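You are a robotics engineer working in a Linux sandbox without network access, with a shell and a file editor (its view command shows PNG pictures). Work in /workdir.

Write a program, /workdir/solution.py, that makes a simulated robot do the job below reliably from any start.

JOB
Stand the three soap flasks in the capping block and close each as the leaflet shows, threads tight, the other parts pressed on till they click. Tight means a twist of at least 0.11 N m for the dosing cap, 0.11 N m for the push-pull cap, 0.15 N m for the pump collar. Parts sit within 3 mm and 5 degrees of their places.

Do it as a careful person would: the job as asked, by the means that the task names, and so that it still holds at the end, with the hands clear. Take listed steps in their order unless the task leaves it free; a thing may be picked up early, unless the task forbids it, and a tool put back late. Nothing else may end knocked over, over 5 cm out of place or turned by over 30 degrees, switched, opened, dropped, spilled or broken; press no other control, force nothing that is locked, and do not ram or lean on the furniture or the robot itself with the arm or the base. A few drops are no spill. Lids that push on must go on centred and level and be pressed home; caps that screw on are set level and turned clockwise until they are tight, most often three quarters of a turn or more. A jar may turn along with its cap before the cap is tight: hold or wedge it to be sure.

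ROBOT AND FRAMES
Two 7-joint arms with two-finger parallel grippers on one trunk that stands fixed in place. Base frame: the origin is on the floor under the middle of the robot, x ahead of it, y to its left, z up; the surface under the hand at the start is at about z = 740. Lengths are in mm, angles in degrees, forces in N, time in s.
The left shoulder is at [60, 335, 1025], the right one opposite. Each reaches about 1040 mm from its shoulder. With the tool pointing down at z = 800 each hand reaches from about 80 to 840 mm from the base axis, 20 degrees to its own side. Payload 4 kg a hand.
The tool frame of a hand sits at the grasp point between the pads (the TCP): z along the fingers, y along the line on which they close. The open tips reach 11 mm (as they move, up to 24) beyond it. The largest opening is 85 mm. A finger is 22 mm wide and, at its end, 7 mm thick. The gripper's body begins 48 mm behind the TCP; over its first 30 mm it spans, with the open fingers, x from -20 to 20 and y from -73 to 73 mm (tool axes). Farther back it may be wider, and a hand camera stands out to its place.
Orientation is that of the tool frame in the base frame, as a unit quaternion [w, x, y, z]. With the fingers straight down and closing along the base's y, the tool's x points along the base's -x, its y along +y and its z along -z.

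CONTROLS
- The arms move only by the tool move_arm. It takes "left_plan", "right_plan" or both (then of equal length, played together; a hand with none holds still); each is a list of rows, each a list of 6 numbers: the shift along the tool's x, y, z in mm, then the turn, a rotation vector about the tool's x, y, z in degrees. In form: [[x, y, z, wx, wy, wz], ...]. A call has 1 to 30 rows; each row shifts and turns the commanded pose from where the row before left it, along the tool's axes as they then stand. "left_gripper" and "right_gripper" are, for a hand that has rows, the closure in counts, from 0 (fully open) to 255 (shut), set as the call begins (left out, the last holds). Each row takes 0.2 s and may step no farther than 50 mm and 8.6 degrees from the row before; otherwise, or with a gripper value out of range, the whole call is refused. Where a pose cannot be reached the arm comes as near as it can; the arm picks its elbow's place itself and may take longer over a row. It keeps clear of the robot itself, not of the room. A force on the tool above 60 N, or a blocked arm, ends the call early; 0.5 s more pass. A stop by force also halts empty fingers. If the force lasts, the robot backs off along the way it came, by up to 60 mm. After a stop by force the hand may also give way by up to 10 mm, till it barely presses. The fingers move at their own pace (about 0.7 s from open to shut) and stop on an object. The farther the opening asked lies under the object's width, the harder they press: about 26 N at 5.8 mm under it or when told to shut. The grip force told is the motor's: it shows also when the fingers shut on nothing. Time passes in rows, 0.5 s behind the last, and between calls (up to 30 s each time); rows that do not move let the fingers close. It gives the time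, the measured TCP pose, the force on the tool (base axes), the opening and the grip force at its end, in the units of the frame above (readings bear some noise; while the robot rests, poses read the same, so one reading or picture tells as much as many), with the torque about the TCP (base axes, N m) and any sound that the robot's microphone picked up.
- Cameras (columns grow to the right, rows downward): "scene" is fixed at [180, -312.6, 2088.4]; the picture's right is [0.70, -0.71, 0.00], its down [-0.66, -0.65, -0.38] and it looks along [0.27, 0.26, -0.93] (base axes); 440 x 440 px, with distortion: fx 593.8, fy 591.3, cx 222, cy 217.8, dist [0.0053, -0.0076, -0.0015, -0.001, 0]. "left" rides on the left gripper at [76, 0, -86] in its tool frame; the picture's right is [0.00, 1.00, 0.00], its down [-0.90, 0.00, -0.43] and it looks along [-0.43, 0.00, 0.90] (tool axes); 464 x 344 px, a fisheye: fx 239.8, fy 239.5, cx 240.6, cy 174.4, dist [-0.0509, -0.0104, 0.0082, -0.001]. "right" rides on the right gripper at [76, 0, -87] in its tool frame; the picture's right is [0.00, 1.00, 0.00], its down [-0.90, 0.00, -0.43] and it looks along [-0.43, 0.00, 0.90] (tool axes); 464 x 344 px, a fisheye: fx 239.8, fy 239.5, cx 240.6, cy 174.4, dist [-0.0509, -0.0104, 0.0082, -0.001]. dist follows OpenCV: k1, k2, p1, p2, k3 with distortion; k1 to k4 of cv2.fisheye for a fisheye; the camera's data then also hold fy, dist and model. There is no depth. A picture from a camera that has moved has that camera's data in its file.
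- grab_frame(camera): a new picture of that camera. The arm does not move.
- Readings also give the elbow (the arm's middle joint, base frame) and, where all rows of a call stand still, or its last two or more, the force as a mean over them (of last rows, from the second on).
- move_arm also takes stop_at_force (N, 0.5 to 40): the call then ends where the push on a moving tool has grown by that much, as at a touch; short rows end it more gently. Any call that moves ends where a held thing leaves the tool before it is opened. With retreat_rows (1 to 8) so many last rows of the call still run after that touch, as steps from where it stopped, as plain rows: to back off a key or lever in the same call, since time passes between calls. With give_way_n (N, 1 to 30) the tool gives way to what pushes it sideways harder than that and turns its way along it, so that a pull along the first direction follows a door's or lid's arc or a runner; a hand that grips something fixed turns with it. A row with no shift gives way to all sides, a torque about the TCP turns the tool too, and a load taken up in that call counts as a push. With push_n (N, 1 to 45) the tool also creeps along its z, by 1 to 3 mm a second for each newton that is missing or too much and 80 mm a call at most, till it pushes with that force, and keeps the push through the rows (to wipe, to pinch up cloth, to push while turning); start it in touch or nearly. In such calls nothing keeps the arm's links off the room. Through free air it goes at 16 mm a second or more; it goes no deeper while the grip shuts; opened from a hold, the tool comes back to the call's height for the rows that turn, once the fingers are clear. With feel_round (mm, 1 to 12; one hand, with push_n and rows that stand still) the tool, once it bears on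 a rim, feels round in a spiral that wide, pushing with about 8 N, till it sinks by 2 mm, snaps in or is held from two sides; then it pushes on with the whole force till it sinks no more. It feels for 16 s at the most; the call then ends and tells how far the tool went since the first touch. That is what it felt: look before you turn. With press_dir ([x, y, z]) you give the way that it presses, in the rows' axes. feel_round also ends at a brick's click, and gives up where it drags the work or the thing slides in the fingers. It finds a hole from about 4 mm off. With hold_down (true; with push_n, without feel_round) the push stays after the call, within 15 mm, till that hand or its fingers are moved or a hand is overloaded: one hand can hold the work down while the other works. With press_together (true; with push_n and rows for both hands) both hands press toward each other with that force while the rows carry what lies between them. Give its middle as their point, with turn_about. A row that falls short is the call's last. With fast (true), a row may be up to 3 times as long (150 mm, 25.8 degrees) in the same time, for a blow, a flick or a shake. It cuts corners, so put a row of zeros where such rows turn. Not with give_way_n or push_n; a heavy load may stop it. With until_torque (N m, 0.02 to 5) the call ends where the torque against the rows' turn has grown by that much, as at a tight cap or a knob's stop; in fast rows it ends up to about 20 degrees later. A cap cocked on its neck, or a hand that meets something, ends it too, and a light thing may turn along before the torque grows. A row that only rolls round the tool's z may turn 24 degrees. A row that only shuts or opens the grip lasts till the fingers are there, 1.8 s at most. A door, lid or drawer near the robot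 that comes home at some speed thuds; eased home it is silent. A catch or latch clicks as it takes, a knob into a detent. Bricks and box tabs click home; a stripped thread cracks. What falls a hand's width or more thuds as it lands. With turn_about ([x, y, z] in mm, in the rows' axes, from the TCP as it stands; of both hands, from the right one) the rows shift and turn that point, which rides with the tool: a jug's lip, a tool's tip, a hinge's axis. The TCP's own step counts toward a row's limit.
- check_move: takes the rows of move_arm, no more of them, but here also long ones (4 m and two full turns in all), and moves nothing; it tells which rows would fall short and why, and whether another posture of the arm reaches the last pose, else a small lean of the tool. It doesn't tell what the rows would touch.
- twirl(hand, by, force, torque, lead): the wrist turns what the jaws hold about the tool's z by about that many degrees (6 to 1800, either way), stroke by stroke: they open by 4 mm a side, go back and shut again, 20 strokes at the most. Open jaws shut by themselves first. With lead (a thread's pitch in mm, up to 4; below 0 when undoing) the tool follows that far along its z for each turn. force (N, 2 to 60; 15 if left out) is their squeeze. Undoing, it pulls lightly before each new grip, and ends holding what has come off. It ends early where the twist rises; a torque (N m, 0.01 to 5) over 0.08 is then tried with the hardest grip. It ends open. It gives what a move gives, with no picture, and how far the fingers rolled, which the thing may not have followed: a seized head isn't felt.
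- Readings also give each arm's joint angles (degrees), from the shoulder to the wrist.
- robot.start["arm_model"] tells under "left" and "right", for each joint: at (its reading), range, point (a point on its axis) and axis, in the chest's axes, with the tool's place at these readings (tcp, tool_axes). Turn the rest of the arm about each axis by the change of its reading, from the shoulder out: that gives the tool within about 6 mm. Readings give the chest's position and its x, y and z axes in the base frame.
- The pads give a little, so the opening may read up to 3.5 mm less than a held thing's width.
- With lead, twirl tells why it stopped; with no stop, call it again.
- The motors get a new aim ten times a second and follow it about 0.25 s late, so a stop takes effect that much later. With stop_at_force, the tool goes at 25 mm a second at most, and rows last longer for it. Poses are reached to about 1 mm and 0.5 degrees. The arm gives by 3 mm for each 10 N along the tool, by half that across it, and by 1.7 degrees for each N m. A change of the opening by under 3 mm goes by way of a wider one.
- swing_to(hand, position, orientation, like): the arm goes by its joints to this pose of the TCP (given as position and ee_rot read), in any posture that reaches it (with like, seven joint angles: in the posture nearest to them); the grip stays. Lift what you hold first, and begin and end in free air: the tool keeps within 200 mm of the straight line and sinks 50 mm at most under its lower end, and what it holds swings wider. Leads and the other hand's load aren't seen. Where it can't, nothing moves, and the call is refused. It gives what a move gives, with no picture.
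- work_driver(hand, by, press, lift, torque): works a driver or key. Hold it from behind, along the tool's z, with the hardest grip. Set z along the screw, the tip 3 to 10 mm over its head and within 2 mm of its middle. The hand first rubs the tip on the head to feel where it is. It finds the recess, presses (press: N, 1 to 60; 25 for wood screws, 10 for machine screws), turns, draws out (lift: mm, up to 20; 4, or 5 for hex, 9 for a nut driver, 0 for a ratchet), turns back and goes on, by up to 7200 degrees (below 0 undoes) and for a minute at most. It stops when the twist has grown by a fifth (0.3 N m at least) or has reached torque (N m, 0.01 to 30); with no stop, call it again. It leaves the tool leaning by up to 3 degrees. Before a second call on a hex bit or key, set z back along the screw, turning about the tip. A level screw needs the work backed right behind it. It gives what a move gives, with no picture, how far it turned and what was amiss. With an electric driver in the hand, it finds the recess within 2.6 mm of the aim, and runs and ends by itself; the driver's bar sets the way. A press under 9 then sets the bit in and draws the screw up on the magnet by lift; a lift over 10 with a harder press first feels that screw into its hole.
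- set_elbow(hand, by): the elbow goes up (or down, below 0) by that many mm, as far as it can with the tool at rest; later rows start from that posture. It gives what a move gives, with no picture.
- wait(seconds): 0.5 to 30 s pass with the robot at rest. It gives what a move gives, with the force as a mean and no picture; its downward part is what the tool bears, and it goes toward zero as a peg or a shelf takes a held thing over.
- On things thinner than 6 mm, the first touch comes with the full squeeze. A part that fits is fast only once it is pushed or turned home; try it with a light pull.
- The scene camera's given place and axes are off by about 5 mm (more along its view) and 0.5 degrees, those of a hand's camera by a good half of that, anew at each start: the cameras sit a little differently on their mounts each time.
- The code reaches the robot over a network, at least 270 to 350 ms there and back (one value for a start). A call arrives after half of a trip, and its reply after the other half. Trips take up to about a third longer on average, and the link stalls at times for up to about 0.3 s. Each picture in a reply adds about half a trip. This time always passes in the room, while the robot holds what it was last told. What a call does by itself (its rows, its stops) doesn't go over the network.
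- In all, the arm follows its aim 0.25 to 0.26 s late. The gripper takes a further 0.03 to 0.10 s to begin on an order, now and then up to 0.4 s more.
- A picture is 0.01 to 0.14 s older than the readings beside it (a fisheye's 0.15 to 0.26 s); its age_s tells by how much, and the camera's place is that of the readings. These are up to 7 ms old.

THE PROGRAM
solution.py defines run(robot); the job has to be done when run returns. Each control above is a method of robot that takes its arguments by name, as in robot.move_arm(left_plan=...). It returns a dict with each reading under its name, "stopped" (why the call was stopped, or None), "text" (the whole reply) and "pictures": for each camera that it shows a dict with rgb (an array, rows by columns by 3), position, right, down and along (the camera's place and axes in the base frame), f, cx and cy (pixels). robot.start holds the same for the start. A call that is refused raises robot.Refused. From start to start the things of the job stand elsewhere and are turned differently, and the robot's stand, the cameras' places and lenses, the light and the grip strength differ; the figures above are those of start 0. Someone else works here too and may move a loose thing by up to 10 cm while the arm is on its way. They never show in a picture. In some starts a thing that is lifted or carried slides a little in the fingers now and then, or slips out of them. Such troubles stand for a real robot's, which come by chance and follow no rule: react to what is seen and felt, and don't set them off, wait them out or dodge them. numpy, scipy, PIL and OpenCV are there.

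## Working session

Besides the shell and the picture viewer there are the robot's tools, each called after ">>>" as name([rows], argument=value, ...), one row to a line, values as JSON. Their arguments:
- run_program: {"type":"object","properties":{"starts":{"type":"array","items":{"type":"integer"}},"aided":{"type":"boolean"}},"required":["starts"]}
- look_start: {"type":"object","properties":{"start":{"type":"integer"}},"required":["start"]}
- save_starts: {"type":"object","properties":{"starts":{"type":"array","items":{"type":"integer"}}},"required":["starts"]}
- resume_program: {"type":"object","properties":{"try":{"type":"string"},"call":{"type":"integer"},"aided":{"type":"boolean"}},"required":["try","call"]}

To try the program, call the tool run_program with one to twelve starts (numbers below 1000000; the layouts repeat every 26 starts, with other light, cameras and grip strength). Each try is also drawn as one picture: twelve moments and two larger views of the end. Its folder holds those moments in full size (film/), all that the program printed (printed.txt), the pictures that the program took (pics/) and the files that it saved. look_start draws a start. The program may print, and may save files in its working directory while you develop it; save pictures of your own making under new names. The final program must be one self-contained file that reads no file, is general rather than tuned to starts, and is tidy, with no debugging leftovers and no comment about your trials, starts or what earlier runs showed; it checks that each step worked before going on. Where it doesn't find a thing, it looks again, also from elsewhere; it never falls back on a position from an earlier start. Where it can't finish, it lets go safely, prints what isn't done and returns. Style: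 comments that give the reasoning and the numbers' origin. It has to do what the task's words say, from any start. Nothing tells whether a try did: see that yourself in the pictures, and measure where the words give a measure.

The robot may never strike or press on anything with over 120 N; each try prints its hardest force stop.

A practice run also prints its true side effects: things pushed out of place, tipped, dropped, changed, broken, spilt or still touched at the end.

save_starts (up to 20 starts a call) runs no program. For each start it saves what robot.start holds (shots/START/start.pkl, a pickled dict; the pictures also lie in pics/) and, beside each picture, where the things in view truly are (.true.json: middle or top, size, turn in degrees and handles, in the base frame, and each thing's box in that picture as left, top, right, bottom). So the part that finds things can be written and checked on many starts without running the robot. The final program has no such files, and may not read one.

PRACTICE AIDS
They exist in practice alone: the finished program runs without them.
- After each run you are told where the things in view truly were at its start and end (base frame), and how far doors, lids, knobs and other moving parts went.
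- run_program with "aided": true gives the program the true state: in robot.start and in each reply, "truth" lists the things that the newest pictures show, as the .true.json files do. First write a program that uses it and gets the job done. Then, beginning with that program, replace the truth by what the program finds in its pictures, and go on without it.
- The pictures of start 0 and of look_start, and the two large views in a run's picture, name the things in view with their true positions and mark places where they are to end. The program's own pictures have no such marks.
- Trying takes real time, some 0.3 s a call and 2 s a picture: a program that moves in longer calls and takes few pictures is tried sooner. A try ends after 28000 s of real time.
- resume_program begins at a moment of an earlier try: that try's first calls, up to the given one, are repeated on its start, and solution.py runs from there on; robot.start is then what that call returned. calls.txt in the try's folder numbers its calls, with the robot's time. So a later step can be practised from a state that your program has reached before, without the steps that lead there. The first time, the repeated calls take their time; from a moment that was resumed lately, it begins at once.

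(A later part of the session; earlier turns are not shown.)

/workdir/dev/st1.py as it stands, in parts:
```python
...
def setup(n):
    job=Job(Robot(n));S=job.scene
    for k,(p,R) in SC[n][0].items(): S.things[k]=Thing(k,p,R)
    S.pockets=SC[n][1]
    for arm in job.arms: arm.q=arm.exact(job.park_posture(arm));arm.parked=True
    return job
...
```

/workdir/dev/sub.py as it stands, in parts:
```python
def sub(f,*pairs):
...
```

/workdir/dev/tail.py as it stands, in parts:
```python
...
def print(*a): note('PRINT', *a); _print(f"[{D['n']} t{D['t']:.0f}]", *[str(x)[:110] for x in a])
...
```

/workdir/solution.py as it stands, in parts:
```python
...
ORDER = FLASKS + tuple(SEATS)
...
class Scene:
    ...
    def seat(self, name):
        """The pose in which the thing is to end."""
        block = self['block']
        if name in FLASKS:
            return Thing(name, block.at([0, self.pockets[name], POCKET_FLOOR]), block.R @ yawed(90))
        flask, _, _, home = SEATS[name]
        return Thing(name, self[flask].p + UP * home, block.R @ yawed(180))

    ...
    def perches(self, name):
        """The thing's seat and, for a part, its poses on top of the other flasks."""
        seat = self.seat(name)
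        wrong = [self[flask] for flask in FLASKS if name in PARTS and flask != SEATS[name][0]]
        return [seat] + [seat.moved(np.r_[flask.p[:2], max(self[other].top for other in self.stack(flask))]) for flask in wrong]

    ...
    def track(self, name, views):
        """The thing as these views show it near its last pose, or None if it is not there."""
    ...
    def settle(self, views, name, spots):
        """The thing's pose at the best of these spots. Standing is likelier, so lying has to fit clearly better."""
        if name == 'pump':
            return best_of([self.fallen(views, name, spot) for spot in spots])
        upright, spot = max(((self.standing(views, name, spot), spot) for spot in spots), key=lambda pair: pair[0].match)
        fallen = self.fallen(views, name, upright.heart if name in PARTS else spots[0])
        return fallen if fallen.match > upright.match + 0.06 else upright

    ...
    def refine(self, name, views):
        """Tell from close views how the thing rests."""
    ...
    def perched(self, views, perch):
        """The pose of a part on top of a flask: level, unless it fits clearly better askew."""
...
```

```bash
cd /workdir; cat src/a_head.py src/c_vision.py; cat dev/t16.py dev/build.sh
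```

```text
"""Stand three soap flasks in the capping block and close them as the leaflet shows.

Lengths are in mm, angles in degrees, forces in N, torques in N m.
"""
from functools import lru_cache
from itertools import permutations, product, takewhile

import cv2
import numpy as np
from scipy.spatial.transform import Rotation

# ---------------------------------------------------------------- geometry

UP = np.array([0.0, 0.0, 1.0])
EYE = np.eye(3)
DOWN = np.diag([-1.0, 1.0, -1.0])  # fingers down, closing along the base's y


def turn(vector):
    """Rotation matrix of a rotation vector in degrees."""
    return cv2.Rodrigues(np.radians(np.array(vector, float)))[0]


def turn_vector(R):
    return Rotation.from_matrix(R).as_rotvec(degrees=True)


def yawed(angle):
    return turn([0, 0, angle])


def tool(yaw, lean=0.0):
    """Hand pointing down. With yaw 0 its camera is on the robot's side; lean > 0 lifts the camera."""
    return yawed(yaw) @ turn([0, lean, 0]) @ DOWN


def unit(v):
    return v / (np.sqrt(np.einsum('...i,...i', v, v))[..., None] + 1e-12)


def wrap(angle):
    return (np.asarray(angle) + 180) % 360 - 180


def heading(v):
    return float(np.degrees(np.arctan2(v[1], v[0])))


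def angle_between(a, b):
    return float(np.degrees(np.arccos(np.clip(unit(a) @ unit(b), -1, 1))))


def ramp(x, zero, one):
    return np.clip((x - zero) / (one - zero), 0, 1)


def corners(low, high):
    return np.array([[x, y, z] for x in (low[0], high[0]) for y in (low[1], high[1]) for z in (low[2], high[2])], float)


def box_distance(X, low, high):
    gaps = [np.maximum(a - X[..., i], X[..., i] - b) for i, (a, b) in enumerate(zip(low, high))]
    return np.sqrt(sum(np.maximum(gap, 0) ** 2 for gap in gaps)) + np.minimum(np.maximum.reduce(gaps), 0)


# ---------------------------------------------------------------- pictures

def tip_reach(opening):
    """How far the fingertips stand beyond the TCP; the linkage draws them back as it opens."""
    return float(np.interp(opening, [18, 32, 45, 58, 72, 85], [24, 23.3, 22, 19.7, 16.2, 11]))


def finger_boxes(opening):
    """Pad, backing and knuckle of both fingers, as (low, high) corners in the tool frame."""
    w, tip = opening / 2, tip_reach(opening)
    right = [((-11, w, tip - 38), (11, w + 7.5, tip)),
             ((-11, w, tip - 40), (11, w + 13, tip - 7)),
             ((-15, w, tip - 58), (15, w + 30, tip - 38))]
    return right + [((a[0], -b[1], a[2]), (b[0], -a[1], b[2])) for a, b in right]


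# Hue, its tolerance and the saturation at the rim of each plastic, once the bench is balanced to grey.
COLOURS = {'blue': (216, 16, 0.14), 'green': (125, 13, 0.13), 'pink': (334, 19, 0.12),
           'orange': (21, 7, 0.50), 'red': (357, 9, 0.40), 'yellow': (47, 8, 0.48),
           'navy': (220, 18, 0.30), 'mint': (146, 11, 0.20), 'wood': (32, 9, 0.25)}


class Camera:
    """A hand's camera: its lens, its colour cast and the correction of its mounting."""

    def __init__(self, picture):
        self.focal = np.array([picture['f'], picture['fy']])
        self.centre = np.array([picture['cx'], picture['cy']])
        self.dist = np.array(picture['dist'], float)
        self.cast = np.ones(3)
        self.mount = np.zeros(6)  # shift and turn in the camera's own axes
        rows, columns = picture['rgb'].shape[:2]
        uv = (np.dstack(np.meshgrid(np.arange(columns), np.arange(rows))) - self.centre) / self.focal
        radius = np.linalg.norm(uv, axis=2)
        angles = np.linspace(0, 1.5, 300)
        off_axis = np.interp(radius, self.bent(angles), angles)
        self.rays = np.dstack([unit(uv) * np.sin(off_axis)[..., None], np.cos(off_axis)])
        self.lit = radius < 1.0  # the fisheye's corners are black

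    def bent(self, angle):
        return angle * np.polyval(np.r_[self.dist[::-1], 1], angle ** 2)

    def pixels(self, local):
        angle = np.minimum(np.arctan2(np.hypot(local[..., 0], local[..., 1]), local[..., 2]), 1.4)
        return self.centre + self.focal * unit(local[..., :2]) * self.bent(angle)[..., None]


class View:
    """One picture of a hand's camera, with the pose and the opening that the hand had."""

    def __init__(self, camera, picture, hand_p, hand_R, opening):
        self.camera, self.rgb = camera, picture['rgb'].astype(np.float32)
        self.given_p = np.array(picture['position'], float)
        self.given_R = np.c_[picture['right'], picture['down'], picture['along']]
        self.hand_p, self.hand_R, self.opening = hand_p, hand_R, opening
        self.maps = {}
        self.clear = camera.lit & ~self.gripper_mask()

    def pose(self, mount=None):
        mount = self.camera.mount if mount is None else mount
        return self.given_p + self.given_R @ mount[:3], self.given_R @ turn(mount[3:])

    def pixels(self, X):
        p, R = self.pose()
        return self.camera.pixels((X - p) @ R)

    def gripper_mask(self):
        # 1.5 mm of margin for the mounting error; the linkage runs from the knuckles to the palm.
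        boxes = [corners(np.subtract(a, 1.5), np.add(b, 1.5)) for a, b in finger_boxes(self.opening)]
        w, z = self.opening / 2, tip_reach(self.opening) - 42
        for side in (1, -1):
            knuckle, root = corners((-21, w - 8, z - 10), (21, w + 32, z)), corners((-21, 0, -85), (21, 76, -62))
            boxes.append(np.vstack([knuckle, root]) * [1, side, 1])
        boxes.append(corners((-38, -40, -105), (38, 40, -68)))
        mask = np.zeros(self.rgb.shape[:2], np.uint8)
        for box in boxes:
            # Midpoints too, since the fisheye bends straight edges.
            points = ((box[:, None] + box[None]) / 2).reshape(-1, 3) @ self.hand_R.T + self.hand_p
            cv2.fillConvexPoly(mask, cv2.convexHull(self.pixels(points).round().astype(np.int32)), 1)
        return mask > 0

    def covered_by(self, leaflet):
        """The pixels that show the leaflet, whose drawings have the parts' own colours. Its ends are known to 12 mm."""
        if 'leaflet' not in self.maps:
            eye, R = self.pose()
            eye, rays = leaflet.local(eye), self.camera.rays @ (R.T @ leaflet.R)
            reach = -(eye @ SHEET) / np.minimum(rays @ SHEET, -1e-6)
            hit = eye + rays * reach[..., None]
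            self.maps['leaflet'] = (np.abs(hit[..., 1]) < 222) & (hit[..., 2] > 0) & (hit[..., 2] < 268)
        return self.maps['leaflet']

    def taken_by(self, things):
        """The pixels that show one of these things."""
        mask = np.zeros(self.rgb.shape[:2], np.uint8)
        for piece in (thing.at(piece) for thing in things for piece in thing.shape.pieces):
            cv2.fillConvexPoly(mask, cv2.convexHull(self.pixels(piece).round().astype(np.int32)), 1)
        return cv2.dilate(mask, np.ones((3, 3))) > 0

    def sample(self, image, X):
        """The image's values where the points X appear, and whether they are in plain sight."""
        u, v = np.moveaxis(self.pixels(X).round().astype(int), -1, 0)
        rows, columns = self.clear.shape
        inside = (u >= 0) & (u < columns) & (v >= 0) & (v < rows)
        u, v = np.clip(u, 0, columns - 1), np.clip(v, 0, rows - 1)
        return image[v, u], inside & self.clear[v, u]

    def likeness(self, colour):
        """For each pixel, from 0 to 1: how much it looks like that colour."""
        if 'hsv' not in self.maps:
            self.maps['hsv'] = cv2.split(cv2.cvtColor(self.rgb / self.camera.cast.astype(np.float32), cv2.COLOR_RGB2HSV))
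        if colour not in self.maps:
            hue, saturation, value = self.maps['hsv']
            if colour in COLOURS:
                middle, tolerance, rim = COLOURS[colour]
                like = ramp(180 - np.abs(np.abs(hue - middle) - 180), 1.3 * tolerance, 0.7 * tolerance)
                like *= ramp(saturation, rim - 0.1, rim + 0.1) * ramp(value, 15, 30)
            elif colour == 'block':
                like = ramp(saturation, 0.15, 0.35)
            elif colour == 'bore':
                like = ramp(value / (cv2.morphologyEx(value, cv2.MORPH_CLOSE, np.ones((31, 31))) + 1), 0.7, 0.4)
            elif colour == 'paper':
                level, ok = self.sample(value, bench_plane(TABLE)[10:-30:3, 35:-30:3])
                # Sunlit bench and walls are bright too, but only the leaflet has thin dark lines all over.
                paper = cv2.morphologyEx(value, cv2.MORPH_CLOSE, np.ones((7, 7))) + 1
                like = ramp(paper / np.median(level[ok]), 1.0, 1.25) * ramp(saturation, 0.35, 0.25)
                lines = cv2.blur(ramp(1 - value / paper, 0.1, 0.2) * like * self.clear, (41, 41))
                like *= ramp(lines, 0.01, 0.03)
            elif colour == 'black':
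                # Black and white are told against their surroundings, as the arm's shadow halves the brightness.
                ratio = value / self.surroundings(value)
                like = ramp(ratio, 0.75, 0.45) * ramp(saturation * ratio, 0.3, 0.2)
            else:
                white = value * (1 - saturation)
                level = np.minimum(self.surroundings(value), 1.2 * self.surroundings(white))
                like = ramp(white / level, 1.1, 1.35) * ramp(saturation, 0.25, 0.12)
            self.maps[colour] = like.astype(np.float32)
        return self.maps[colour]

    def surroundings(self, value):
        small = np.where(self.clear, value, np.median(value[self.clear]))[::4, ::4]
        small = cv2.medianBlur(np.clip(small, 1, 255).astype(np.uint8), 21)
        return cv2.resize(small, value.shape[::-1]).astype(np.float32)


BENCH_X, BENCH_Y, CELL = np.arange(280, 1080, 4.0), np.arange(-600, 680, 4.0), 4.0


def bench_plane(z):
    return np.stack(np.broadcast_arrays(BENCH_X[:, None], BENCH_Y[None], z), -1).astype(float)


def balance(camera, views):
    """The bench is grey and fills most of the survey, so its median colour is the camera's cast."""
    seen = [view.sample(view.rgb, bench_plane(TABLE)[10:-30:3, 35:-30:3]) for view in views]
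    colours = np.vstack([rgb[ok] for rgb, ok in seen]) + 1
    camera.cast = np.median(colours / colours.mean(1, keepdims=True), 0)


def vote(views, colour, z, leaflet=None, screens=()):
    """Map of the bench at height z: the share of the views that show the colour there, where nothing hides it."""
    plane = bench_plane(z)
    total, count = 0.0, 0.5
    for view in views:
        like, ok = view.sample(view.likeness(colour), plane)
        if leaflet is not None:
            ok &= ~view.sample(view.covered_by(leaflet) | view.taken_by(screens), plane)[0]
        total, count = total + like * ok, count + ok
    return (total / count).astype(np.float32)


def peaks(score, count, apart):
    score, found = score.copy(), []
    for _ in range(count):
        i, j = np.unravel_index(np.argmax(score), score.shape)
        found.append((float(score[i, j]), np.array([BENCH_X[i], BENCH_Y[j]])))
        cv2.circle(score, (int(j), int(i)), int(apart / CELL), -9, -1)
    return found


def slab_score(votes, half_x, half_y, yaw, shift=0.0, behind=True, border=16):
    """Mean vote within a turned rectangle less the mean vote in a border round it."""
    n = int((np.hypot(half_x + abs(shift), half_y) + border) / CELL) + 1
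    grid = np.stack(np.broadcast_arrays(*np.ogrid[-n:n + 1, -n:n + 1], 0), -1) * CELL @ yawed(yaw)
    outside = np.maximum(np.abs(grid[..., 0] - shift) - half_x, np.abs(grid[..., 1]) - half_y)
    inner, outer = outside <= 0, (outside > 0) & (outside <= border)
    if not behind:
        outer &= grid[..., 0] < shift + half_x
    return cv2.filter2D(votes, -1, inner / inner.sum() - outer / outer.sum(), borderType=cv2.BORDER_CONSTANT)


class Outline:
    """The pixels of one view that lie near a thing's outline, in mm on a plane through the thing."""

    def __init__(self, view, thing, softness, others=()):
        camera = view.camera
        self.view, (self.eye, R) = view, view.pose()
        colour, self.pieces = thing.appearance(thing.middle - self.eye)
        points = thing.at(np.vstack(self.pieces))
        sight = points.mean(0) - self.eye
        self.range, along = np.linalg.norm(sight), unit(sight)
        across = unit(np.cross(R[:, 1], along))
        self.axes = np.c_[across, np.cross(along, across), along]
        self.pixel = self.range / camera.focal[0]
        self.soft = max(softness, 0.7 * self.pixel)
        self.usable = False
        if np.min(unit(points - self.eye) @ along) < 0.3 or along @ R[:, 2] < 0.45:
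            return
        uv = view.pixels(np.vstack([points, (points + points[::-1]) / 2]))
        margin = 5 * self.soft / self.pixel + 0.1 * np.ptp(uv, axis=0).max()
        low, high = np.maximum(uv.min(0) - margin, 0).astype(int), np.maximum(uv.max(0) + margin, 0).astype(int)
        stride = int(1 + np.sqrt(np.prod(high - low) / 8000))
        window = np.s_[low[1]:high[1]:stride, low[0]:high[0]:stride]
        clear, like = view.clear[window], view.likeness(colour)[window]
        if colour in COLOURS:  # where glare has burnt the colour out, a pixel tells nothing
            clear = clear & ((view.rgb[window].max(2) < 240) | (like > 0.5))
        rays, like = camera.rays[window][clear] @ R.T, like[clear]
        self.xy = self.flat(rays)
        distance = self.distance(thing)
        band = np.flatnonzero(np.abs(distance) < 4 * self.soft)
        if len(band) > 500:
            band = band[np.linspace(0, len(band) - 1, 500).astype(int)]
        steps, extent = np.arange(self.range - 4, 40, -5.0)[:70], np.abs(self.xy[band]).max(initial=0) * 1.4
        for other in others:
            near = steps[other.distance(self.eye + along * steps[:, None]) < extent]
            if len(near) and len(band):
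                band = band[other.distance(self.eye + rays[band] * near[:, None, None]).min(0) > 1.5]
        self.xy, self.like, distance = self.xy[band], like[band], distance[band]
        if len(band) < 25:
            return
        # Only an outline that is seen on at least half of its round tells where the thing is.
        sectors = (np.arctan2(self.xy[:, 1], self.xy[:, 0]) * 6 / np.pi // 1)[distance > 0]
        self.share = len(set(sectors)) / 12
        self.usable = self.share >= 0.5 and np.sum(distance < 0) > 8

    def flat(self, directions):
        local = directions @ self.axes
        return local[:, :2] * (self.range / np.maximum(local[:, 2:], 1e-3))

    def distance(self, thing):
        """Signed distance of the pixels from the thing's silhouette."""
        nearest = np.inf
        for piece in self.pieces:
            points = self.flat(thing.at(piece) - self.eye)
            hull = points[cv2.convexHull(points.astype(np.float32), returnPoints=False)[:, 0]]
            normals = unit(np.roll(hull, -1, 0) - hull)[:, ::-1] * [1, -1]
            nearest = np.minimum(nearest, (normals @ self.xy.T - np.sum(normals * hull, 1)[:, None]).max(0))
        return nearest

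    def residual(self, thing, grown=0.0):
        cover = 0.5 - 0.5 * np.tanh((self.distance(thing) - grown * self.pixel) / (2 * self.soft))
        # This weight makes one view worth about a third of a pixel, on the scale of the priors.
        return (cover - self.like) * np.sqrt(500 * self.share / len(cover))

    def match(self, thing):
        """The colour's share just inside the outline less its share just outside."""
        distance = self.distance(thing)
        inside, outside = distance < -0.5 * self.soft, distance > 0.5 * self.soft
        return self.like[inside].mean() - self.like[outside].mean() if inside.any() and outside.any() else 0.0


def fit(thing, views, spread, others=(), softness=(2.0, 0.0), floor=None):
    """Move the thing till its outline agrees with the views.

    spread: how far it may plausibly shift along and turn about the base's axes; 0 holds it fast.
    floor: the height that it has to rest on.
    """
    spread = np.array(spread, float)
    free = np.flatnonzero(spread)

    def placed(x):
        change = np.zeros(6)
        change[free] = x[:-1]
        return thing.nudged(change) if floor is None else thing.nudged(change).resting(floor)

    # The last unknown is how much blur and the colour threshold swell the outline, in pixels.
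    x, scale, outlines = np.zeros(len(free) + 1), np.r_[spread[free], 0.3], []
    for soft in softness:
        outlines = [o for o in (Outline(view, placed(x), soft, others) for view in views) if o.usable]
        if not outlines:
            return thing.moved()

        def residual(x):
            guess = placed(x)
            return np.concatenate([o.residual(guess, x[-1]) for o in outlines] + [x / scale])

        for _ in range(8):
            r = residual(x)
            J = np.stack([(residual(x + step) - r) / 0.1 for step in 0.1 * np.eye(len(x))], 1)
            step = -np.linalg.solve(J.T @ J, J.T @ r)
            x = x + step * min(1, 8 / (np.abs(step).max() + 1e-9))
            if np.abs(step).max() < 0.05 + 0.1 * soft:
                break
    return judged(placed(x), views, others)


def judged(thing, views, others=(), soft=1.2):
    """The thing with its match filled in. The shapes are true to about a millimetre, hence the softness."""
    outlines = [o for o in (Outline(view, thing, soft, others) for view in views) if o.usable]
    thing.match = float(sum(o.match(thing) * o.share for o in outlines) / (sum(o.share for o in outlines) + 0.1))
    return thing


def calibrate(things, views, softness, others=(), spread=(10, 10, 0, 0, 0, 10)):
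    """Correct the cameras' mountings, and the things' places with them, till all views agree."""
    cameras = list({id(view.camera): view.camera for view in views}.values())
    size = 6 * (len(cameras) + len(things))
    # The mountings are off by about 3 mm and 0.3 degrees, says the task.
    scale = np.r_[np.tile([3, 3, 3, 0.4, 0.4, 0.4], len(cameras)), np.tile(np.maximum(spread, 1e-3), len(things))]
    for soft in softness:
        H, g = np.diag(scale ** -2.0), np.zeros(size)
        g[:6 * len(cameras)] = np.concatenate([camera.mount for camera in cameras])
        g /= scale ** 2
        for i, thing in enumerate(things):
            screens = [other for other in others if other is not thing and other.name != 'board'
                       and other.distance(thing.middle) < 150]
            for view in views:
                outline = Outline(view, thing, soft, screens)
                if not outline.usable:
                    continue
                r = outline.residual(thing)
                J = np.stack([outline.residual(thing.nudged(step)) - r for step in 0.1 * np.eye(6)], 1) / 0.1
                swell = (outline.residual(thing, 0.1) - r) / 0.1
                swell /= np.sqrt(swell @ swell + 1)
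                J, r = J - np.outer(swell, swell @ J), r - swell * (swell @ r)
                # A camera that shifts or turns sees what it would see if the thing moved the other way.
                eye, R = view.pose()
                link, j, k = np.zeros((6, size)), 6 * cameras.index(view.camera), 6 * (len(cameras) + i)
                link[:3, j:j + 3] = link[3:, j + 3:j + 6] = -R
                link[:3, j + 3:j + 6] = np.radians(np.cross(thing.middle - eye, R.T).T)
                link[:, k:k + 6] = np.eye(6)
                weight = (0.02 + max(outline.match(thing), 0)) ** 2
                H += weight * link.T @ (J.T @ J) @ link
                g += weight * link.T @ (J.T @ r)
        step = -np.linalg.solve(H, g).reshape(-1, 6)
        for camera, change in zip(cameras, step):
            camera.mount = camera.mount + change
        for thing, change in zip(things, step[len(cameras):]):
            better = thing.nudged(change)
            thing.p, thing.R = better.p, better.R

"parts lying behind the filled block"
from st1 import *
from multiprocessing import Pool
def one(n):
    rng=np.random.default_rng(n);out=[]
    for name in ('insert','dosing cap','push-pull cap','nozzle','dust cover','collar'):
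        job=setup(n);S=job.scene;P=job.planner
        for k in ORDER[:ORDER.index(name)]: S[k]=S.seat(k);S.mounted.append(k)
        while 1:
            xy=rng.uniform([45,-110],[135,110]);t=lay(job,name,S['block'].at([*xy,0])[:2],rng.uniform(0,360),LYING[name][0][0],0)
            if min(o.distance(t.at(t.shape.points)).min() for o in S.others(name))>1: break
        t0=time.time();d=desc(P.aside(t))
        if d=='-':
            try: s=P.way_out(t);d='drag%d,%d'%tuple(s[:2])+('+' if P.aside(dragged(t,s)) else '?')
            except Trouble: d='STUCK'
        out.append(f"{n} {name} {xy.round()} {d} {time.time()-t0:.0f}s")
    return out
for r in Pool(2).imap(one,(2,21,4,25,5,11)): print('\n'.join(r),flush=True)
#!/bin/bash
# build.sh [dev files...]
cd /workdir; cat src/?_*.py > solution.py
for f in "$@"; do cat dev/$f.py >> solution.py; done
python -c "compile(open('solution.py').read(),'s','exec')" && wc -l solution.py
```

```bash
cd /workdir/dev; cat > e.py <<'EOF'
from sub import sub
sub('d_scene',("if len(guesses) > 3 and np.linalg.norm(views[0].given_p - spot) > 260:","if len(guesses) > 3 and all(np.linalg.norm(view.given_p - spot) > 260 for view in views):"))
sub('f_plan',("product((0, 12, -12, 24, -24, 36, 46, 56), self.arms)","product((0, 6, -6, 12, -12, 24, -24, 36, 46, 56), self.arms)"))
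sub('g_job',("step=3, stop_at_force=6)","step=3, stop_at_force=10)"))
EOF
cat sub.py; python e.py; ../dev/build.sh; nproc; cat /tmp/a.txt; timeout 500 python t16.py > /tmp/b.txt; diff <(cut -d' ' -f1-12 /tmp/a.txt | sed 's/ [0-9]*s$//') <(cut -d' ' -f1-12 /tmp/b.txt| sed 's/ [0-9]*s$//')
```

```text
def sub(f,*pairs):
    f='/workdir/src/'+f+'.py';s=open(f).read()
    for a,b in pairs:
        if isinstance(a,tuple):
            i=s.index(a[0]);j=s.index(a[1],i) if a[1] else len(s);s=s[:i]+b+s[j:]
        else:
            assert a in s,(f,a);s=s.replace(a,b)
    open(f,'w').write(s)
2172 solution.py
2
2 insert [ 69. -44.] drag28,7? 8s
2 dosing cap [ 62. -98.] drag8,-30+ 10s
2 push-pull cap [104.  14.] l23/18>90w30c29 1s
2 nozzle [84. 37.] l0/0>90w18c13 1s
2 dust cover [102. 103.] l23/18>90w28c22 1s
2 collar [ 80. -69.] r42/40>90w32c56 2s
21 insert [115.  23.] r37/52>20w26c30 0s
21 dosing cap [ 83. -85.] drag-8,32? 8s
21 push-pull cap [106. -67.] r37/56>0w30c44 0s
21 nozzle [134. -64.] r15/0>90w18c17 0s
21 dust cover [108. -61.] r15/15>90w29c22 1s
21 collar [131. -35.] r30/0>90w18c18 1s
4 insert [130.   2.] l25/40>90w26c37 0s
4 dosing cap [117. -72.] l42/40>90w36c35 0s
4 push-pull cap [94. 88.] STUCK 2s
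4 nozzle [84. 64.] STUCK 2s
4 dust cover [ 78. 103.] drag8,32+ 5s
4 collar [61. 24.] STUCK 2s
25 insert [  59. -110.] drag0,-40+ 3s
25 dosing cap [  78. -110.] drag-10,-38+ 6s
25 push-pull cap [65. 59.] drag19,5? 7s
25 nozzle [77. 63.] drag14,24+ 5s
25 dust cover [94. 21.] drag-7,27+ 4s
25 collar [ 70. -19.] drag26,0? 5s
5 insert [117.  68.] l19/0>90w26c26 0s
5 dosing cap [ 71. -98.] drag-9,-34+ 6s
5 push-pull cap [  82. -100.] drag-5,-21+ 5s
5 nozzle [135.  34.] STUCK 2s
5 dust cover [ 84. 104.] l0/15>90w29c20 1s
5 collar [121. -24.] l18/18>90w32c23 1s
11 insert [57. -0.] STUCK 4s
11 dosing cap [101. -29.] r0/0>90w36c14 1s
11 push-pull cap [105. -49.] r0/0>90w30c13 0s
11 nozzle [116.  37.] l18/18>90w18c25 1s
11 dust cover [119.  11.] l18/18>90w28c25 0s
11 collar [63. 12.] STUCK 5s
8c8
< 21 dosing cap [ 83. -85.] drag-8,32?
---
> 21 dosing cap [ 83. -85.] drag-19,19?
23,24c23,24
< 25 dust cover [94. 21.] drag-7,27+
< 25 collar [ 70. -19.] drag26,0?
---
> 25 dust cover [94. 21.] drag-18,18+
> 25 collar [ 70. -19.] drag17,29?
36c36
< 11 collar [63. 12.] STUCK
---
> 11 collar [63. 12.] drag19,5+
```

```bash
cd /workdir; cat src/b_things.py src/e_arm.py
```

```text
# ---------------------------------------------------------------- the things

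TABLE = 740.0  # height of the bench top, from the task


class Shape:
    """A solid as a union of convex pieces. Its origin is the middle of its base, z is its axis."""

    def __init__(self, colour, pieces, under=()):
        self.colour = colour
        self.upper = pieces  # while it stands, the pieces under these are shaded, clear or in a holder
        self.pieces = [*pieces, *under]
        self.points = np.vstack(self.pieces)
        self.bounds = self.points.min(0), self.points.max(0)
        self.piece_bounds = [(piece.min(0), piece.max(0)) for piece in self.pieces]
        self.height = self.points[:, 2].max()
        self.heart = UP * (np.vstack(pieces)[:, 2].min() + self.height) / 2
        self.radius = np.hypot(self.points[:, 0], self.points[:, 1]).max()
        self.girth = self.points[:, 1].max()  # the radius, leaving out a spout


def rings(*sections, at=(0, 0)):
    """Convex piece spanned by circles, each given as (height, radius)."""
    a = np.radians(np.arange(0, 360, 15))
    return np.vstack([np.c_[at[0] + r * np.cos(a), at[1] + r * np.sin(a), np.full(len(a), h)] for h, r in sections])


def ovals(*sections):
    """Convex piece spanned by superellipses, each given as (height, half length, half width, exponent)."""
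    a = np.radians(np.arange(5, 360, 10))
    c, s = np.cos(a), np.sin(a)
    return np.vstack([np.c_[x * np.sign(c) * np.abs(c) ** (2 / n), y * np.sign(s) * np.abs(s) ** (2 / n),
                            np.full(len(a), h)] for h, x, y, n in sections])


def flask_shape(colour, neck):
    body = ovals((10, 26, 16.3, 4.2), (85, 26, 16.8, 4.2), (94, 22.8, 16.8, 3), (103, neck, neck, 2))
    return Shape(colour, [body, rings((103, neck), (120, neck))], [ovals((0, 26, 16.3, 4.2), (10, 26, 16.3, 4.2))])


# The sizes are measured from close pictures of the things, the heights on their seats by touch.
SPOUT = rings((0, 3), (31.5, 3)) @ turn([0, 90, 0]).T + [0, 0, 19.5]
SHAPES = {
    'blue flask': flask_shape('blue', 14.5),
    'green flask': flask_shape('green', 11),
    'pink flask': flask_shape('pink', 11.7),
    'insert': Shape('orange', [rings((0, 10.3), (9, 10.3)), rings((9, 13), (11, 13)), rings((11, 8), (27, 7))]),
    'dosing cap': Shape('red', [rings((0, 17.5), (38, 18), (40, 16))]),
    'push-pull cap': Shape('yellow', [rings((0, 15.3), (16.5, 15.3)), rings((16, 10.5), (21, 10.5)),
                                      rings((21, 4.3), (36, 4.3))]),
    'nozzle': Shape('navy', [rings((0, 8.6), (16.5, 9.2), (18, 7.8))]),
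    'dust cover': Shape('mint', [rings((12, 13.4), (27, 13.4), (29, 12))], [rings((0, 13.8), (12, 13.8))]),
    'collar': Shape('black', [rings((0, 16.5), (16.5, 16.5), (18, 15))]),
    'pump head': Shape('white', [rings((17.5, 12.5), (24, 12.5)), SPOUT], [rings((0, 7.3), (17.5, 7.3))]),
    'pump': Shape('white', [rings((85, 12.5), (87, 12.5)), rings((87, 7), (102, 7)), rings((102, 4), (116, 4))],
                  [rings((0, 2.5), (55, 2.5)), rings((55, 7), (85, 7))]),
    'tube': Shape('black', [rings((0, 10), (88, 10))]),
    'ring': Shape('black', [rings((0, 16.5), (12, 16.5))]),
    'peg': Shape('black', [rings((0, 4), (16, 4))]),
    'board': Shape('wood', [corners((-105, -100, 0), (105, 100, 10))]),
    'block': Shape('block', [corners((-34.7, -126.5, 0), (36.7, 126.5, 36))]),
    'leaflet': Shape('paper', [np.array([[x, y, z] for y in (-210, 210) for x, z in ((6, 0), (146, 265))], float)]),
}
# From close above, the collar's glossy top is as grey as the bench, so only its bore shows; the cover's wall pales.
FROM_ABOVE = {'collar': ('bore', [rings((18, 7.5))]), 'dust cover': ('mint', [rings((25, 13.4), (27, 13.4), (29, 12))])}
PITCH, POCKET_FLOOR = 84.2, 8.0  # spacing of the block's pockets, and their floor over the bench
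ON_BOARD = {'tube': (68, -62, 10), 'peg': (0, -62, 10), 'ring': (-66, 62, 10)}
SHEET = np.array([-0.883, 0, 0.469])  # the leaflet's normal: it leans back by 28 degrees
# Cups have the same outline either way up. For each: two radii between which its closed end is flat, and
# how uneven that ring may look: twice as much as a flat end does in close views, half as much as a hollow one.
CUPS = {'dosing cap': (4, 15, 0.55), 'nozzle': (3, 7, 0.6), 'dust cover': (3, 12, 0.22), 'collar': (9.5, 14, 0.6)}
FLASKS = ('blue flask', 'green flask', 'pink flask')
PARTS = ('insert', 'dosing cap', 'push-pull cap', 'nozzle', 'dust cover', 'collar', 'pump head')
# The leaflet's steps after the flasks, in its order. For each part: its flask, and the height of its base
# over the flask's base where it stops if it misses, where it rests when set on, and where it ends.
SEATS = {'insert': ('blue flask', 120, 113, 111), 'dosing cap': ('blue flask', 120, 112, 106),
         'push-pull cap': ('green flask', 120, 111, 105), 'nozzle': ('green flask', 141, 138, 128),
         'dust cover': ('green flask', 146, 126, 123), 'pump': ('pink flask', 120, 35, 35),
         'collar': ('pink flask', 122, 113, 107), 'pump head': ('pink flask', 151, 148, 139)}
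ORDER = FLASKS + tuple(SEATS)


class Thing:
    def __init__(self, name, p, R=EYE):
        self.name, self.shape = name, SHAPES[name]
        self.p, self.R = np.array(p, float), np.array(R, float)
        self.match = 0.0  # how well its outline agreed with the pictures, 0 to 1

    def moved(self, p=None, R=None):
        return Thing(self.name, self.p if p is None else p, self.R if R is None else R)

    def nudged(self, change):
        """Shifted by the first three numbers and turned about its middle by the last three."""
        Q, middle = turn(change[3:]), self.middle
        return self.moved(middle + change[:3] + Q @ (self.p - middle), Q @ self.R)

    def at(self, local):
        return np.asarray(local, float) @ self.R.T + self.p

    def local(self, X):
        return (X - self.p) @ self.R

    @property
    def middle(self):
        return self.at([0, 0, self.shape.height / 2])

    @property
    def heart(self):
        """The middle of what shows best."""
        return self.at(self.shape.heart if self.tilt < 45 else self.shape.points.mean(0))

    @property
    def tilt(self):
        return angle_between(self.R[:, 2], UP)

    @property
    def lies(self):
        return 45 < self.tilt < 135

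    @property
    def bottom(self):
        return self.at(self.shape.points)[:, 2].min()

    @property
    def top(self):
        return self.at(self.shape.points)[:, 2].max()

    def resting(self, floor):
        return self.moved(self.p + UP * (floor - self.bottom))

    def appearance(self, sight):
        """The colour and the pieces by which it is known at the end of this line of sight."""
        if self.name in FROM_ABOVE and unit(sight) @ self.R[:, 2] < -0.8 and np.linalg.norm(sight) < 220 and self.tilt < 15:
            return FROM_ABOVE[self.name]
        whole = self.tilt > 45 or (self.name == 'dust cover' and self.p[2] > TABLE + 100)
        return self.shape.colour, self.shape.pieces if whole else self.shape.upper

    def distance(self, X):
        """Signed distance of the points X from the thing's hull."""
        L, shape = self.local(X), self.shape
        if self.name == 'leaflet':
            # Its foot plate and prop fill the space behind it.
            return np.maximum(box_distance(L, (0, -210, 0), (193, 210, 265)), L @ SHEET)
        if self.name == 'block':
            solid = np.minimum(box_distance(L, *shape.bounds), box_distance(L, (-14, -150, 0), (14, 150, 8)))
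            L = L - np.clip(np.round(L[..., 1:2] / PITCH), -1, 1) * [0, PITCH, 0]
            return np.maximum(solid, -box_distance(L, (-17.7, -27, POCKET_FLOOR), (17.7, 27, 200)))
        if self.name == 'board':
            return box_distance(L, *shape.bounds)
        nearest, r = np.inf, np.hypot(L[..., 0], L[..., 1])
        for low, high in shape.piece_bounds:
            if abs(low[0] + high[1]) < 0.01:  # a round piece
                piece = box_distance(np.stack([r, L[..., 2]], -1), (-high[0], low[2]), (high[0], high[2]))
            else:
                piece = box_distance(L, low, high)
            nearest = np.minimum(nearest, piece)
        return nearest


# ---------------------------------------------------------------- the arms

class Trouble(Exception):
    """A step did not go as planned."""

    weight = 1  # how much of the patience for that step this uses up


class Impasse(Trouble):
    """Trying again is less likely to help, or not without risk."""

    weight = 3


def surface(low, high, spacing):
    """Points spread over the faces of a box."""
    grid = np.meshgrid(*[np.linspace(a, b, int(np.ceil((b - a) / spacing)) + 1) for a, b in zip(low, high)])
    X = np.stack(grid, -1).reshape(-1, 3)
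    return X[box_distance(X, low, high) > -0.01]


# Motor, linkage, connector, camera and sensor module in the tool frame, from the task and from pictures.
PALM = np.vstack([rings(*[(z, 38) for z in range(-165, -84, 16)])] + [surface(low, high, 12) for low, high in (
    ((-20, -73, -85), (20, 73, -45)), ((-55, -20, -123), (-38, 20, -85)),
    ((38, -16, -118), (98, 16, -85)), ((35, -47, -175), (80, 47, -135)))])
UPPER_ARM, FOREARM, HAND = 420.8, 314.4, 309.7  # shoulder to elbow to wrist to TCP, from the arm model
FARTHEST = 720  # shoulder to wrist; this leaves the elbow bent by 23 degrees, clear of the stretched pose
TRUNK = 220  # the wrist stays this far ahead of the trunk's axis
MIDDLE = 50  # the robot's stand varies, so the middle of the bench is taken to lie at this y
NEAREST_WALL = 500  # taken for the side walls till the block is found: the robot stands up to 100 mm off the middle
SAG = 12  # allowance for a held thing that has slid down in the fingers unnoticed
CAMERA = np.array([76.0, 0.0, -86.0])
STILL = [0.0] * 6


@lru_cache(None)
def finger_points(opening):
    return np.vstack([surface(low, high, 5.5) for low, high in finger_boxes(opening)])


def euler(R):
    """The angles about z, y and z that make up R."""
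    return np.degrees([np.arctan2(R[1, 2], R[0, 2]), np.arccos(np.clip(R[2, 2], -1, 1)), np.arctan2(R[2, 1], -R[2, 0])])


def hand_for(held, thing):
    """Pose of the hand that puts the held thing, given in the tool frame, where `thing` is."""
    R = thing.R @ held.R.T
    return thing.p - R @ held.p, R


class Posture:
    def __init__(self, q, elbow, p, R):
        self.q, self.elbow, self.p, self.R = q, elbow, p, R
        self.wrist = p - HAND * R[:, 2]

    def spheres(self, opening, held=None):
        """Centres and radii that cover the forearm, the hand and what it holds."""
        links = np.vstack([np.linspace(self.elbow, self.wrist, 7), np.linspace(self.wrist, self.p - 170 * self.R[:, 2], 4)])
        parts = [(finger_points(round(opening)), 0), (PALM, 6)]  # the palm's boxes are rough, hence their margin
        if held is not None:
            low, high = held.shape.bounds
            X = held.at(surface(low * [1, 1, 0], high, 12))
            parts += [(X, 0), (X - SAG * self.R[2], 0)]
        return (np.vstack([X @ self.R.T + self.p for X, _ in parts] + [links]),
                np.concatenate([np.full(len(X), radius) for X, radius in parts + [(links, 58)]]))


class Arm:
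    """One arm: its kinematics, its readings, its moves and its camera."""

    def __init__(self, robot, name):
        self.robot, self.name, self.side = robot, name, 1 if name == 'left' else -1
        model, chest = robot.start['arm_model'][name], np.array(robot.start['chest position'])
        self.zero, self.limits = np.array(model['at']), np.array(model['range'])
        self.pivots, self.axes = chest + model['point'], unit(np.array(model['axis']))
        self.tcp, self.tool_axes = chest + model['tcp'], np.array(model['tool_axes']).T
        self.shoulder = np.r_[self.pivots[0, :2], self.pivots[1, 2]]
        self.park = np.array([400.0, MIDDLE + 400 * self.side, 1070.0])  # beside the work, over the leaflet's height
        self.camera = None
        self.held = None  # the thing between the fingers, in the tool frame
        self.parked = False
        self.clicked = False  # whether a catch was heard to take since this was last reset
        self.shunned = []  # joint angles at which, or on the way to which, something went wrong
        self.read(robot.start)
        self.aim = self.p, self.R  # the commanded pose, from which rows count

    def chain(self, q):
        """Tool pose, and a point on each joint's axis and that axis, at the joint angles q."""
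        R, shift, points, axes = EYE, np.zeros(3), [], []
        for pivot, axis, angle in zip(self.pivots, self.axes, q - self.zero):
            points.append(R @ pivot + shift)
            axes.append(R @ axis)
            R = R @ turn(axis * angle)
            shift = points[-1] - R @ pivot
        return R @ self.tcp + shift, R @ self.tool_axes, np.array(points), np.array(axes)

    def posture_at(self, q):
        p, R, points, _ = self.chain(q)
        return Posture(q, points[3], p, R)

    def posture_for(self, p, R, wall=NEAREST_WALL):
        """An elbow-up posture that reaches the pose, or None. wall: how far out the wall on this arm's side is."""
        wrist = p - HAND * R[:, 2]
        line = wrist - self.shoulder
        span = np.linalg.norm(line)
        if not 280 < span < FARTHEST or wrist[0] < TRUNK:
            return None
        line /= span
        bend = np.degrees(np.arccos((span ** 2 - UPPER_ARM ** 2 - FOREARM ** 2) / (2 * UPPER_ARM * FOREARM)))
        rise = np.arccos((span ** 2 + UPPER_ARM ** 2 - FOREARM ** 2) / (2 * span * UPPER_ARM))
        up = unit(UP - line[2] * line)
        for swivel in (10, 25, -5, 40, -20):
            out = turn(line * self.side * swivel) @ up
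            upper, hinge = np.cos(rise) * line + np.sin(rise) * out, np.cross(out, line)
            elbow, frame = self.shoulder + UPPER_ARM * upper, np.array([np.cross(hinge, upper), hinge, upper]).T
            q = np.r_[euler(frame), bend, euler((frame @ turn([0, bend, 0])).T @ R * [-1, -1, 1])]
            q *= [-self.side, 1, self.side, 1, self.side, 1, self.side]
            if abs(q[4]) > 100:  # the wrist bends the other way instead of twisting so far
                q[4:] = wrap(q[4:] * [1, -1, 1] + [180, 0, 180])
            # Shoulder and wrist stay well off their straight poses, where the joints next to them would spin.
            if (self.side * elbow[1] < wall - 90 and q[1] > 6 and abs(q[5]) > 15 and abs(q[2]) < 100
                    and np.all(q > self.limits[:, 0] + 6) and np.all(q < self.limits[:, 1] - 6)):
                return Posture(q, elbow, p, R)
        return None

    def exact(self, posture):
        """The joint angles corrected for the small offsets between the links, which posture_for leaves out."""
        q = posture.q
        for _ in range(3):
            p, R, points, axes = self.chain(q)
            J = np.vstack([np.cross(axes, p - points).T, HAND * axes.T])
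            error = np.r_[posture.p - p, HAND * np.radians(turn_vector(posture.R @ R.T))]
            q = q + np.degrees(J.T @ np.linalg.solve(J @ J.T + 4 * np.eye(6), error))
        return q

    def read(self, reply):
        self.p, self.q, self.force, self.torque = (
            np.array(reply[f'{self.name}_{key}'], float) for key in ('position', 'joint angles', 'contact_force', 'wrist_torque'))
        self.R = Rotation.from_quat(np.roll(reply[f'{self.name}_ee_rot'], -1)).as_matrix()
        self.opening = reply[f'{self.name}_gripper_width']
        self.stopped = reply['stopped']
        self.let_slip = 'left the tool' in str(self.stopped)
        self.clicked |= 'snap' in str(reply.get('heard', ''))

    def call(self, control, **arguments):
        """Every move goes through here, so that a held thing is missed as soon as it slips."""
        opening = self.opening
        self.read(getattr(self.robot, control)(**arguments))
        self.parked = False
        if self.stopped:
            self.aim = self.p, self.R
        if self.held is None:
            return
        # The thinnest thing is gripped at 14 mm, so fingers that are nearly shut are empty.
        if self.opening < 3 or self.let_slip:
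            name, self.held = self.held.name, None
            raise Trouble(f'the {name} slipped out of the fingers')
        if abs(self.opening - opening) > 3:
            # Assume the worst, that it hangs by its very top.
            slide = self.load().top - (self.p + tip_reach(self.opening) * self.R[:, 2])[2]
            self.held = self.held.moved(self.held.p - max(slide - 4, 0) * self.R[2])
            raise Trouble(f'the {self.held.name} slid so far that the fingers hold it by another part')

    def swing(self, posture, halvings=2):
        """Go by the joints; this ends more exactly than rows do. A refused swing is tried in two halves."""
        aim, self.aim, q = self.aim, (posture.p, posture.R), self.exact(posture)
        try:
            self.call('swing_to', hand=self.name, position=posture.p.tolist(), like=q.tolist(),
                      orientation=np.roll(Rotation.from_matrix(posture.R).as_quat(), 1).tolist())
        except self.robot.Refused as refusal:
            self.aim = aim
            if not halvings:
                raise Trouble(f'the robot refused a swing ({refusal})')
            self.swing(self.posture_at((self.q + q) / 2), halvings - 1)
            self.swing(posture, halvings - 1)
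        if self.let_slip:  # only the late notice of a slip that the opening has told of already
            self.swing(posture, halvings)
        if self.stopped or np.linalg.norm(self.force) > 15:
            self.aim = self.p, self.R
            raise Impasse('the hand has run into something')

    def follow(self, poses, **options):
        """Go through the poses, one row each. Tells whether a guard ended the move early."""
        for first in range(0, len(poses), 30):
            rows = []
            for p, R in poses[first:first + 30]:
                rows.append(np.r_[(p - self.aim[0]) @ self.aim[1], turn_vector(self.aim[1].T @ R)].tolist())
                self.aim = p, R
            self.call('move_arm', **{f'{self.name}_plan': rows}, **options)
            if self.stopped:
                return True
        return False

    def slide(self, *points, step=20.0, **options):
        """Go straight from point to point without turning."""
        poses = [self.aim]
        for p in points:
            count = int(np.linalg.norm(p - poses[-1][0]) / step) + 1
            poses += [(x, self.aim[1]) for x in np.linspace(poses[-1][0], p, count + 1)[1:]]
        return self.follow(poses[1:], **options)

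    def rise(self, height):
        self.slide(self.aim[0] + UP * height)

    def set_opening(self, opening):
        counts = np.interp(opening, [0, 18, 31.9, 58.4, 85], [255, 200, 160, 80, 0])  # measured on the gripper
        self.call('move_arm', **{f'{self.name}_plan': [STILL], f'{self.name}_gripper': int(round(counts))})

    def bear_down(self, depth, force):
        """Go down by up to that depth, till the force has grown by that much; the harder the push, the slower.

        It is all one call of at most 30 rows, since the growth counts from the start of a call.
        """
        return self.slide(self.aim[0] - UP * depth, step=max(2 if force < 10 else 1.2, depth / 29), stop_at_force=force)

    def weigh(self):
        """What the hand bears. A single reading scatters by 0.5 N, so this is the mean over a second."""
        return -self.robot.wait(seconds=1)[f'{self.name}_mean force'][2]

    def release(self, opening):
        self.held = None
        self.set_opening(opening)

    def load(self):
        """The held thing in the base frame."""
        return self.held.moved(self.p + self.R @ self.held.p, self.R @ self.held.R)

    def felt_at(self, height):
        """The held thing's base has been felt to be at this height, which tells how far it has slid."""
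        self.held = self.held.moved(self.held.p + (height - self.load().p[2]) * self.R[2])

    def look(self):
        picture = self.robot.grab_frame(camera=self.name)['pictures'][self.name]
        self.camera = self.camera or Camera(picture)
        return View(self.camera, picture, self.p, self.R, self.opening)
```

```bash
cd /workdir/dev; cat st1.py | head -40; cat > t17.py <<'EOF'
from st1 import *
job=setup(2);S=job.scene
for name in ORDER:
    spot=np.array([500,0,760.])
    a=S.settle([],name,[spot]); t=S.track(name,[])
    was=S[name]; S.refine(name,[]); m=S[name].match; S[name]=was
    print(name,a.match,t,m)
for k in ORDER[:6]: S[k]=S.seat(k);S.mounted.append(k)
for name in ORDER[6:]:
    print(name,[S.perched([],p).match for p in S.perches(name)])
EOF
python t17.py; cd ..; python -m pyflakes solution.py 2>&1 | head; grep -n -i -E "#.*(trial|start [0-9]|\brun[s]? \b|debug|todo|earlier|tried)" solution.py; awk 'length>135' solution.py | wc -l; grep -n "print(" solution.py; grep -n -E "open\(|pickle|truth" solution.py
```

```text
"plans for a thing put in a given attitude"
from mock import *
def setup(n):
    job=Job(Robot(n));S=job.scene
    for k,(p,R) in SC[n][0].items(): S.things[k]=Thing(k,p,R)
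    S.pockets=SC[n][1]
    for arm in job.arms: arm.q=arm.exact(job.park_posture(arm));arm.parked=True
    return job
def lay(job,name,xy,yaw,tilt,roll=90):
    R=yawed(yaw)@turn([0,tilt,0])@yawed(roll)
    t=Thing(name,np.r_[xy,760]-R[:,2]*SHAPES[name].height/2,R).resting(TABLE);job.scene[name]=t;return t
def desc(plan):
    if not plan: return '-'
    l=lambda R:round(angle_between(R[:,2],-UP))
    return f"{plan.arm.name[0]}{l(plan.pick.posture.R)}/{l(plan.place.posture.R)}>{plan.place.thing.tilt:.0f}w{plan.width:.0f}c{plan.cost:.0f}"
if __name__=='__main__':
    job=setup(0);P=job.planner
    for name,tilt,roll in [('insert',109,90),('insert',73,90),('insert',180,0),('push-pull cap',119,90),('push-pull cap',90,90),('pump head',73,73),('pump head',180,0),('nozzle',90,90),('collar',90,0),('dosing cap',90,0),('blue flask',90,90),('pump',106,90),('pump',83,90)]:
        if len(sys.argv)>1 and name not in sys.argv[1:]: continue
        xy=P.free_spots(job.scene[name])[0][1][:2];old=job.scene[name];t0=time.time();out=[]
        for yaw in (180,90,0):
            t=lay(job,name,xy,yaw,tilt,roll);out.append(desc(P.to_seat(t) or P.aside(t)))
        print(name,tilt,xy,out,'%.0fs'%(time.time()-t0));job.scene[name]=old
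blue flask 0.0 None 0.0
green flask 0.0 None 0.0
pink flask 0.0 None 0.0
insert 0.0 None 0.0
dosing cap 0.0 None 0.0
push-pull cap 0.0 None 0.0
nozzle 0.0 None 0.0
dust cover 0.0 None 0.0
pump 0.0 None 0.0
collar 0.0 None 0.0
pump head 0.0 None 0.0
nozzle [0.0, 0.0, 0.0]
dust cover [0.0, 0.0, 0.0]
pump [0.0]
collar [0.0, 0.0, 0.0]
pump head [0.0, 0.0, 0.0]
python3.13: No module named pyflakes
292:        # 1.5 mm of margin for the mounting error; the linkage runs from the knuckles to the palm.
1925:        # A flask can slide far before the fingers lose it; its bottom then arrives that much earlier.
0
2141:                print(f'{name}: {trouble}')
2170:            print(f'Stopped: {trouble}')
2172:    print(f'Not done: {", ".join(undone)}.' if undone else 'The three flasks stand in the block and are closed.')
```

```bash
cd /workdir; dev/build.sh; cp solution.py dev/final_a.py; cp -r src dev/src_a; md5sum solution.py
```

```text
2172 solution.py
b6747aa703dceb0410fb4ba5be82bbcc  solution.py
```

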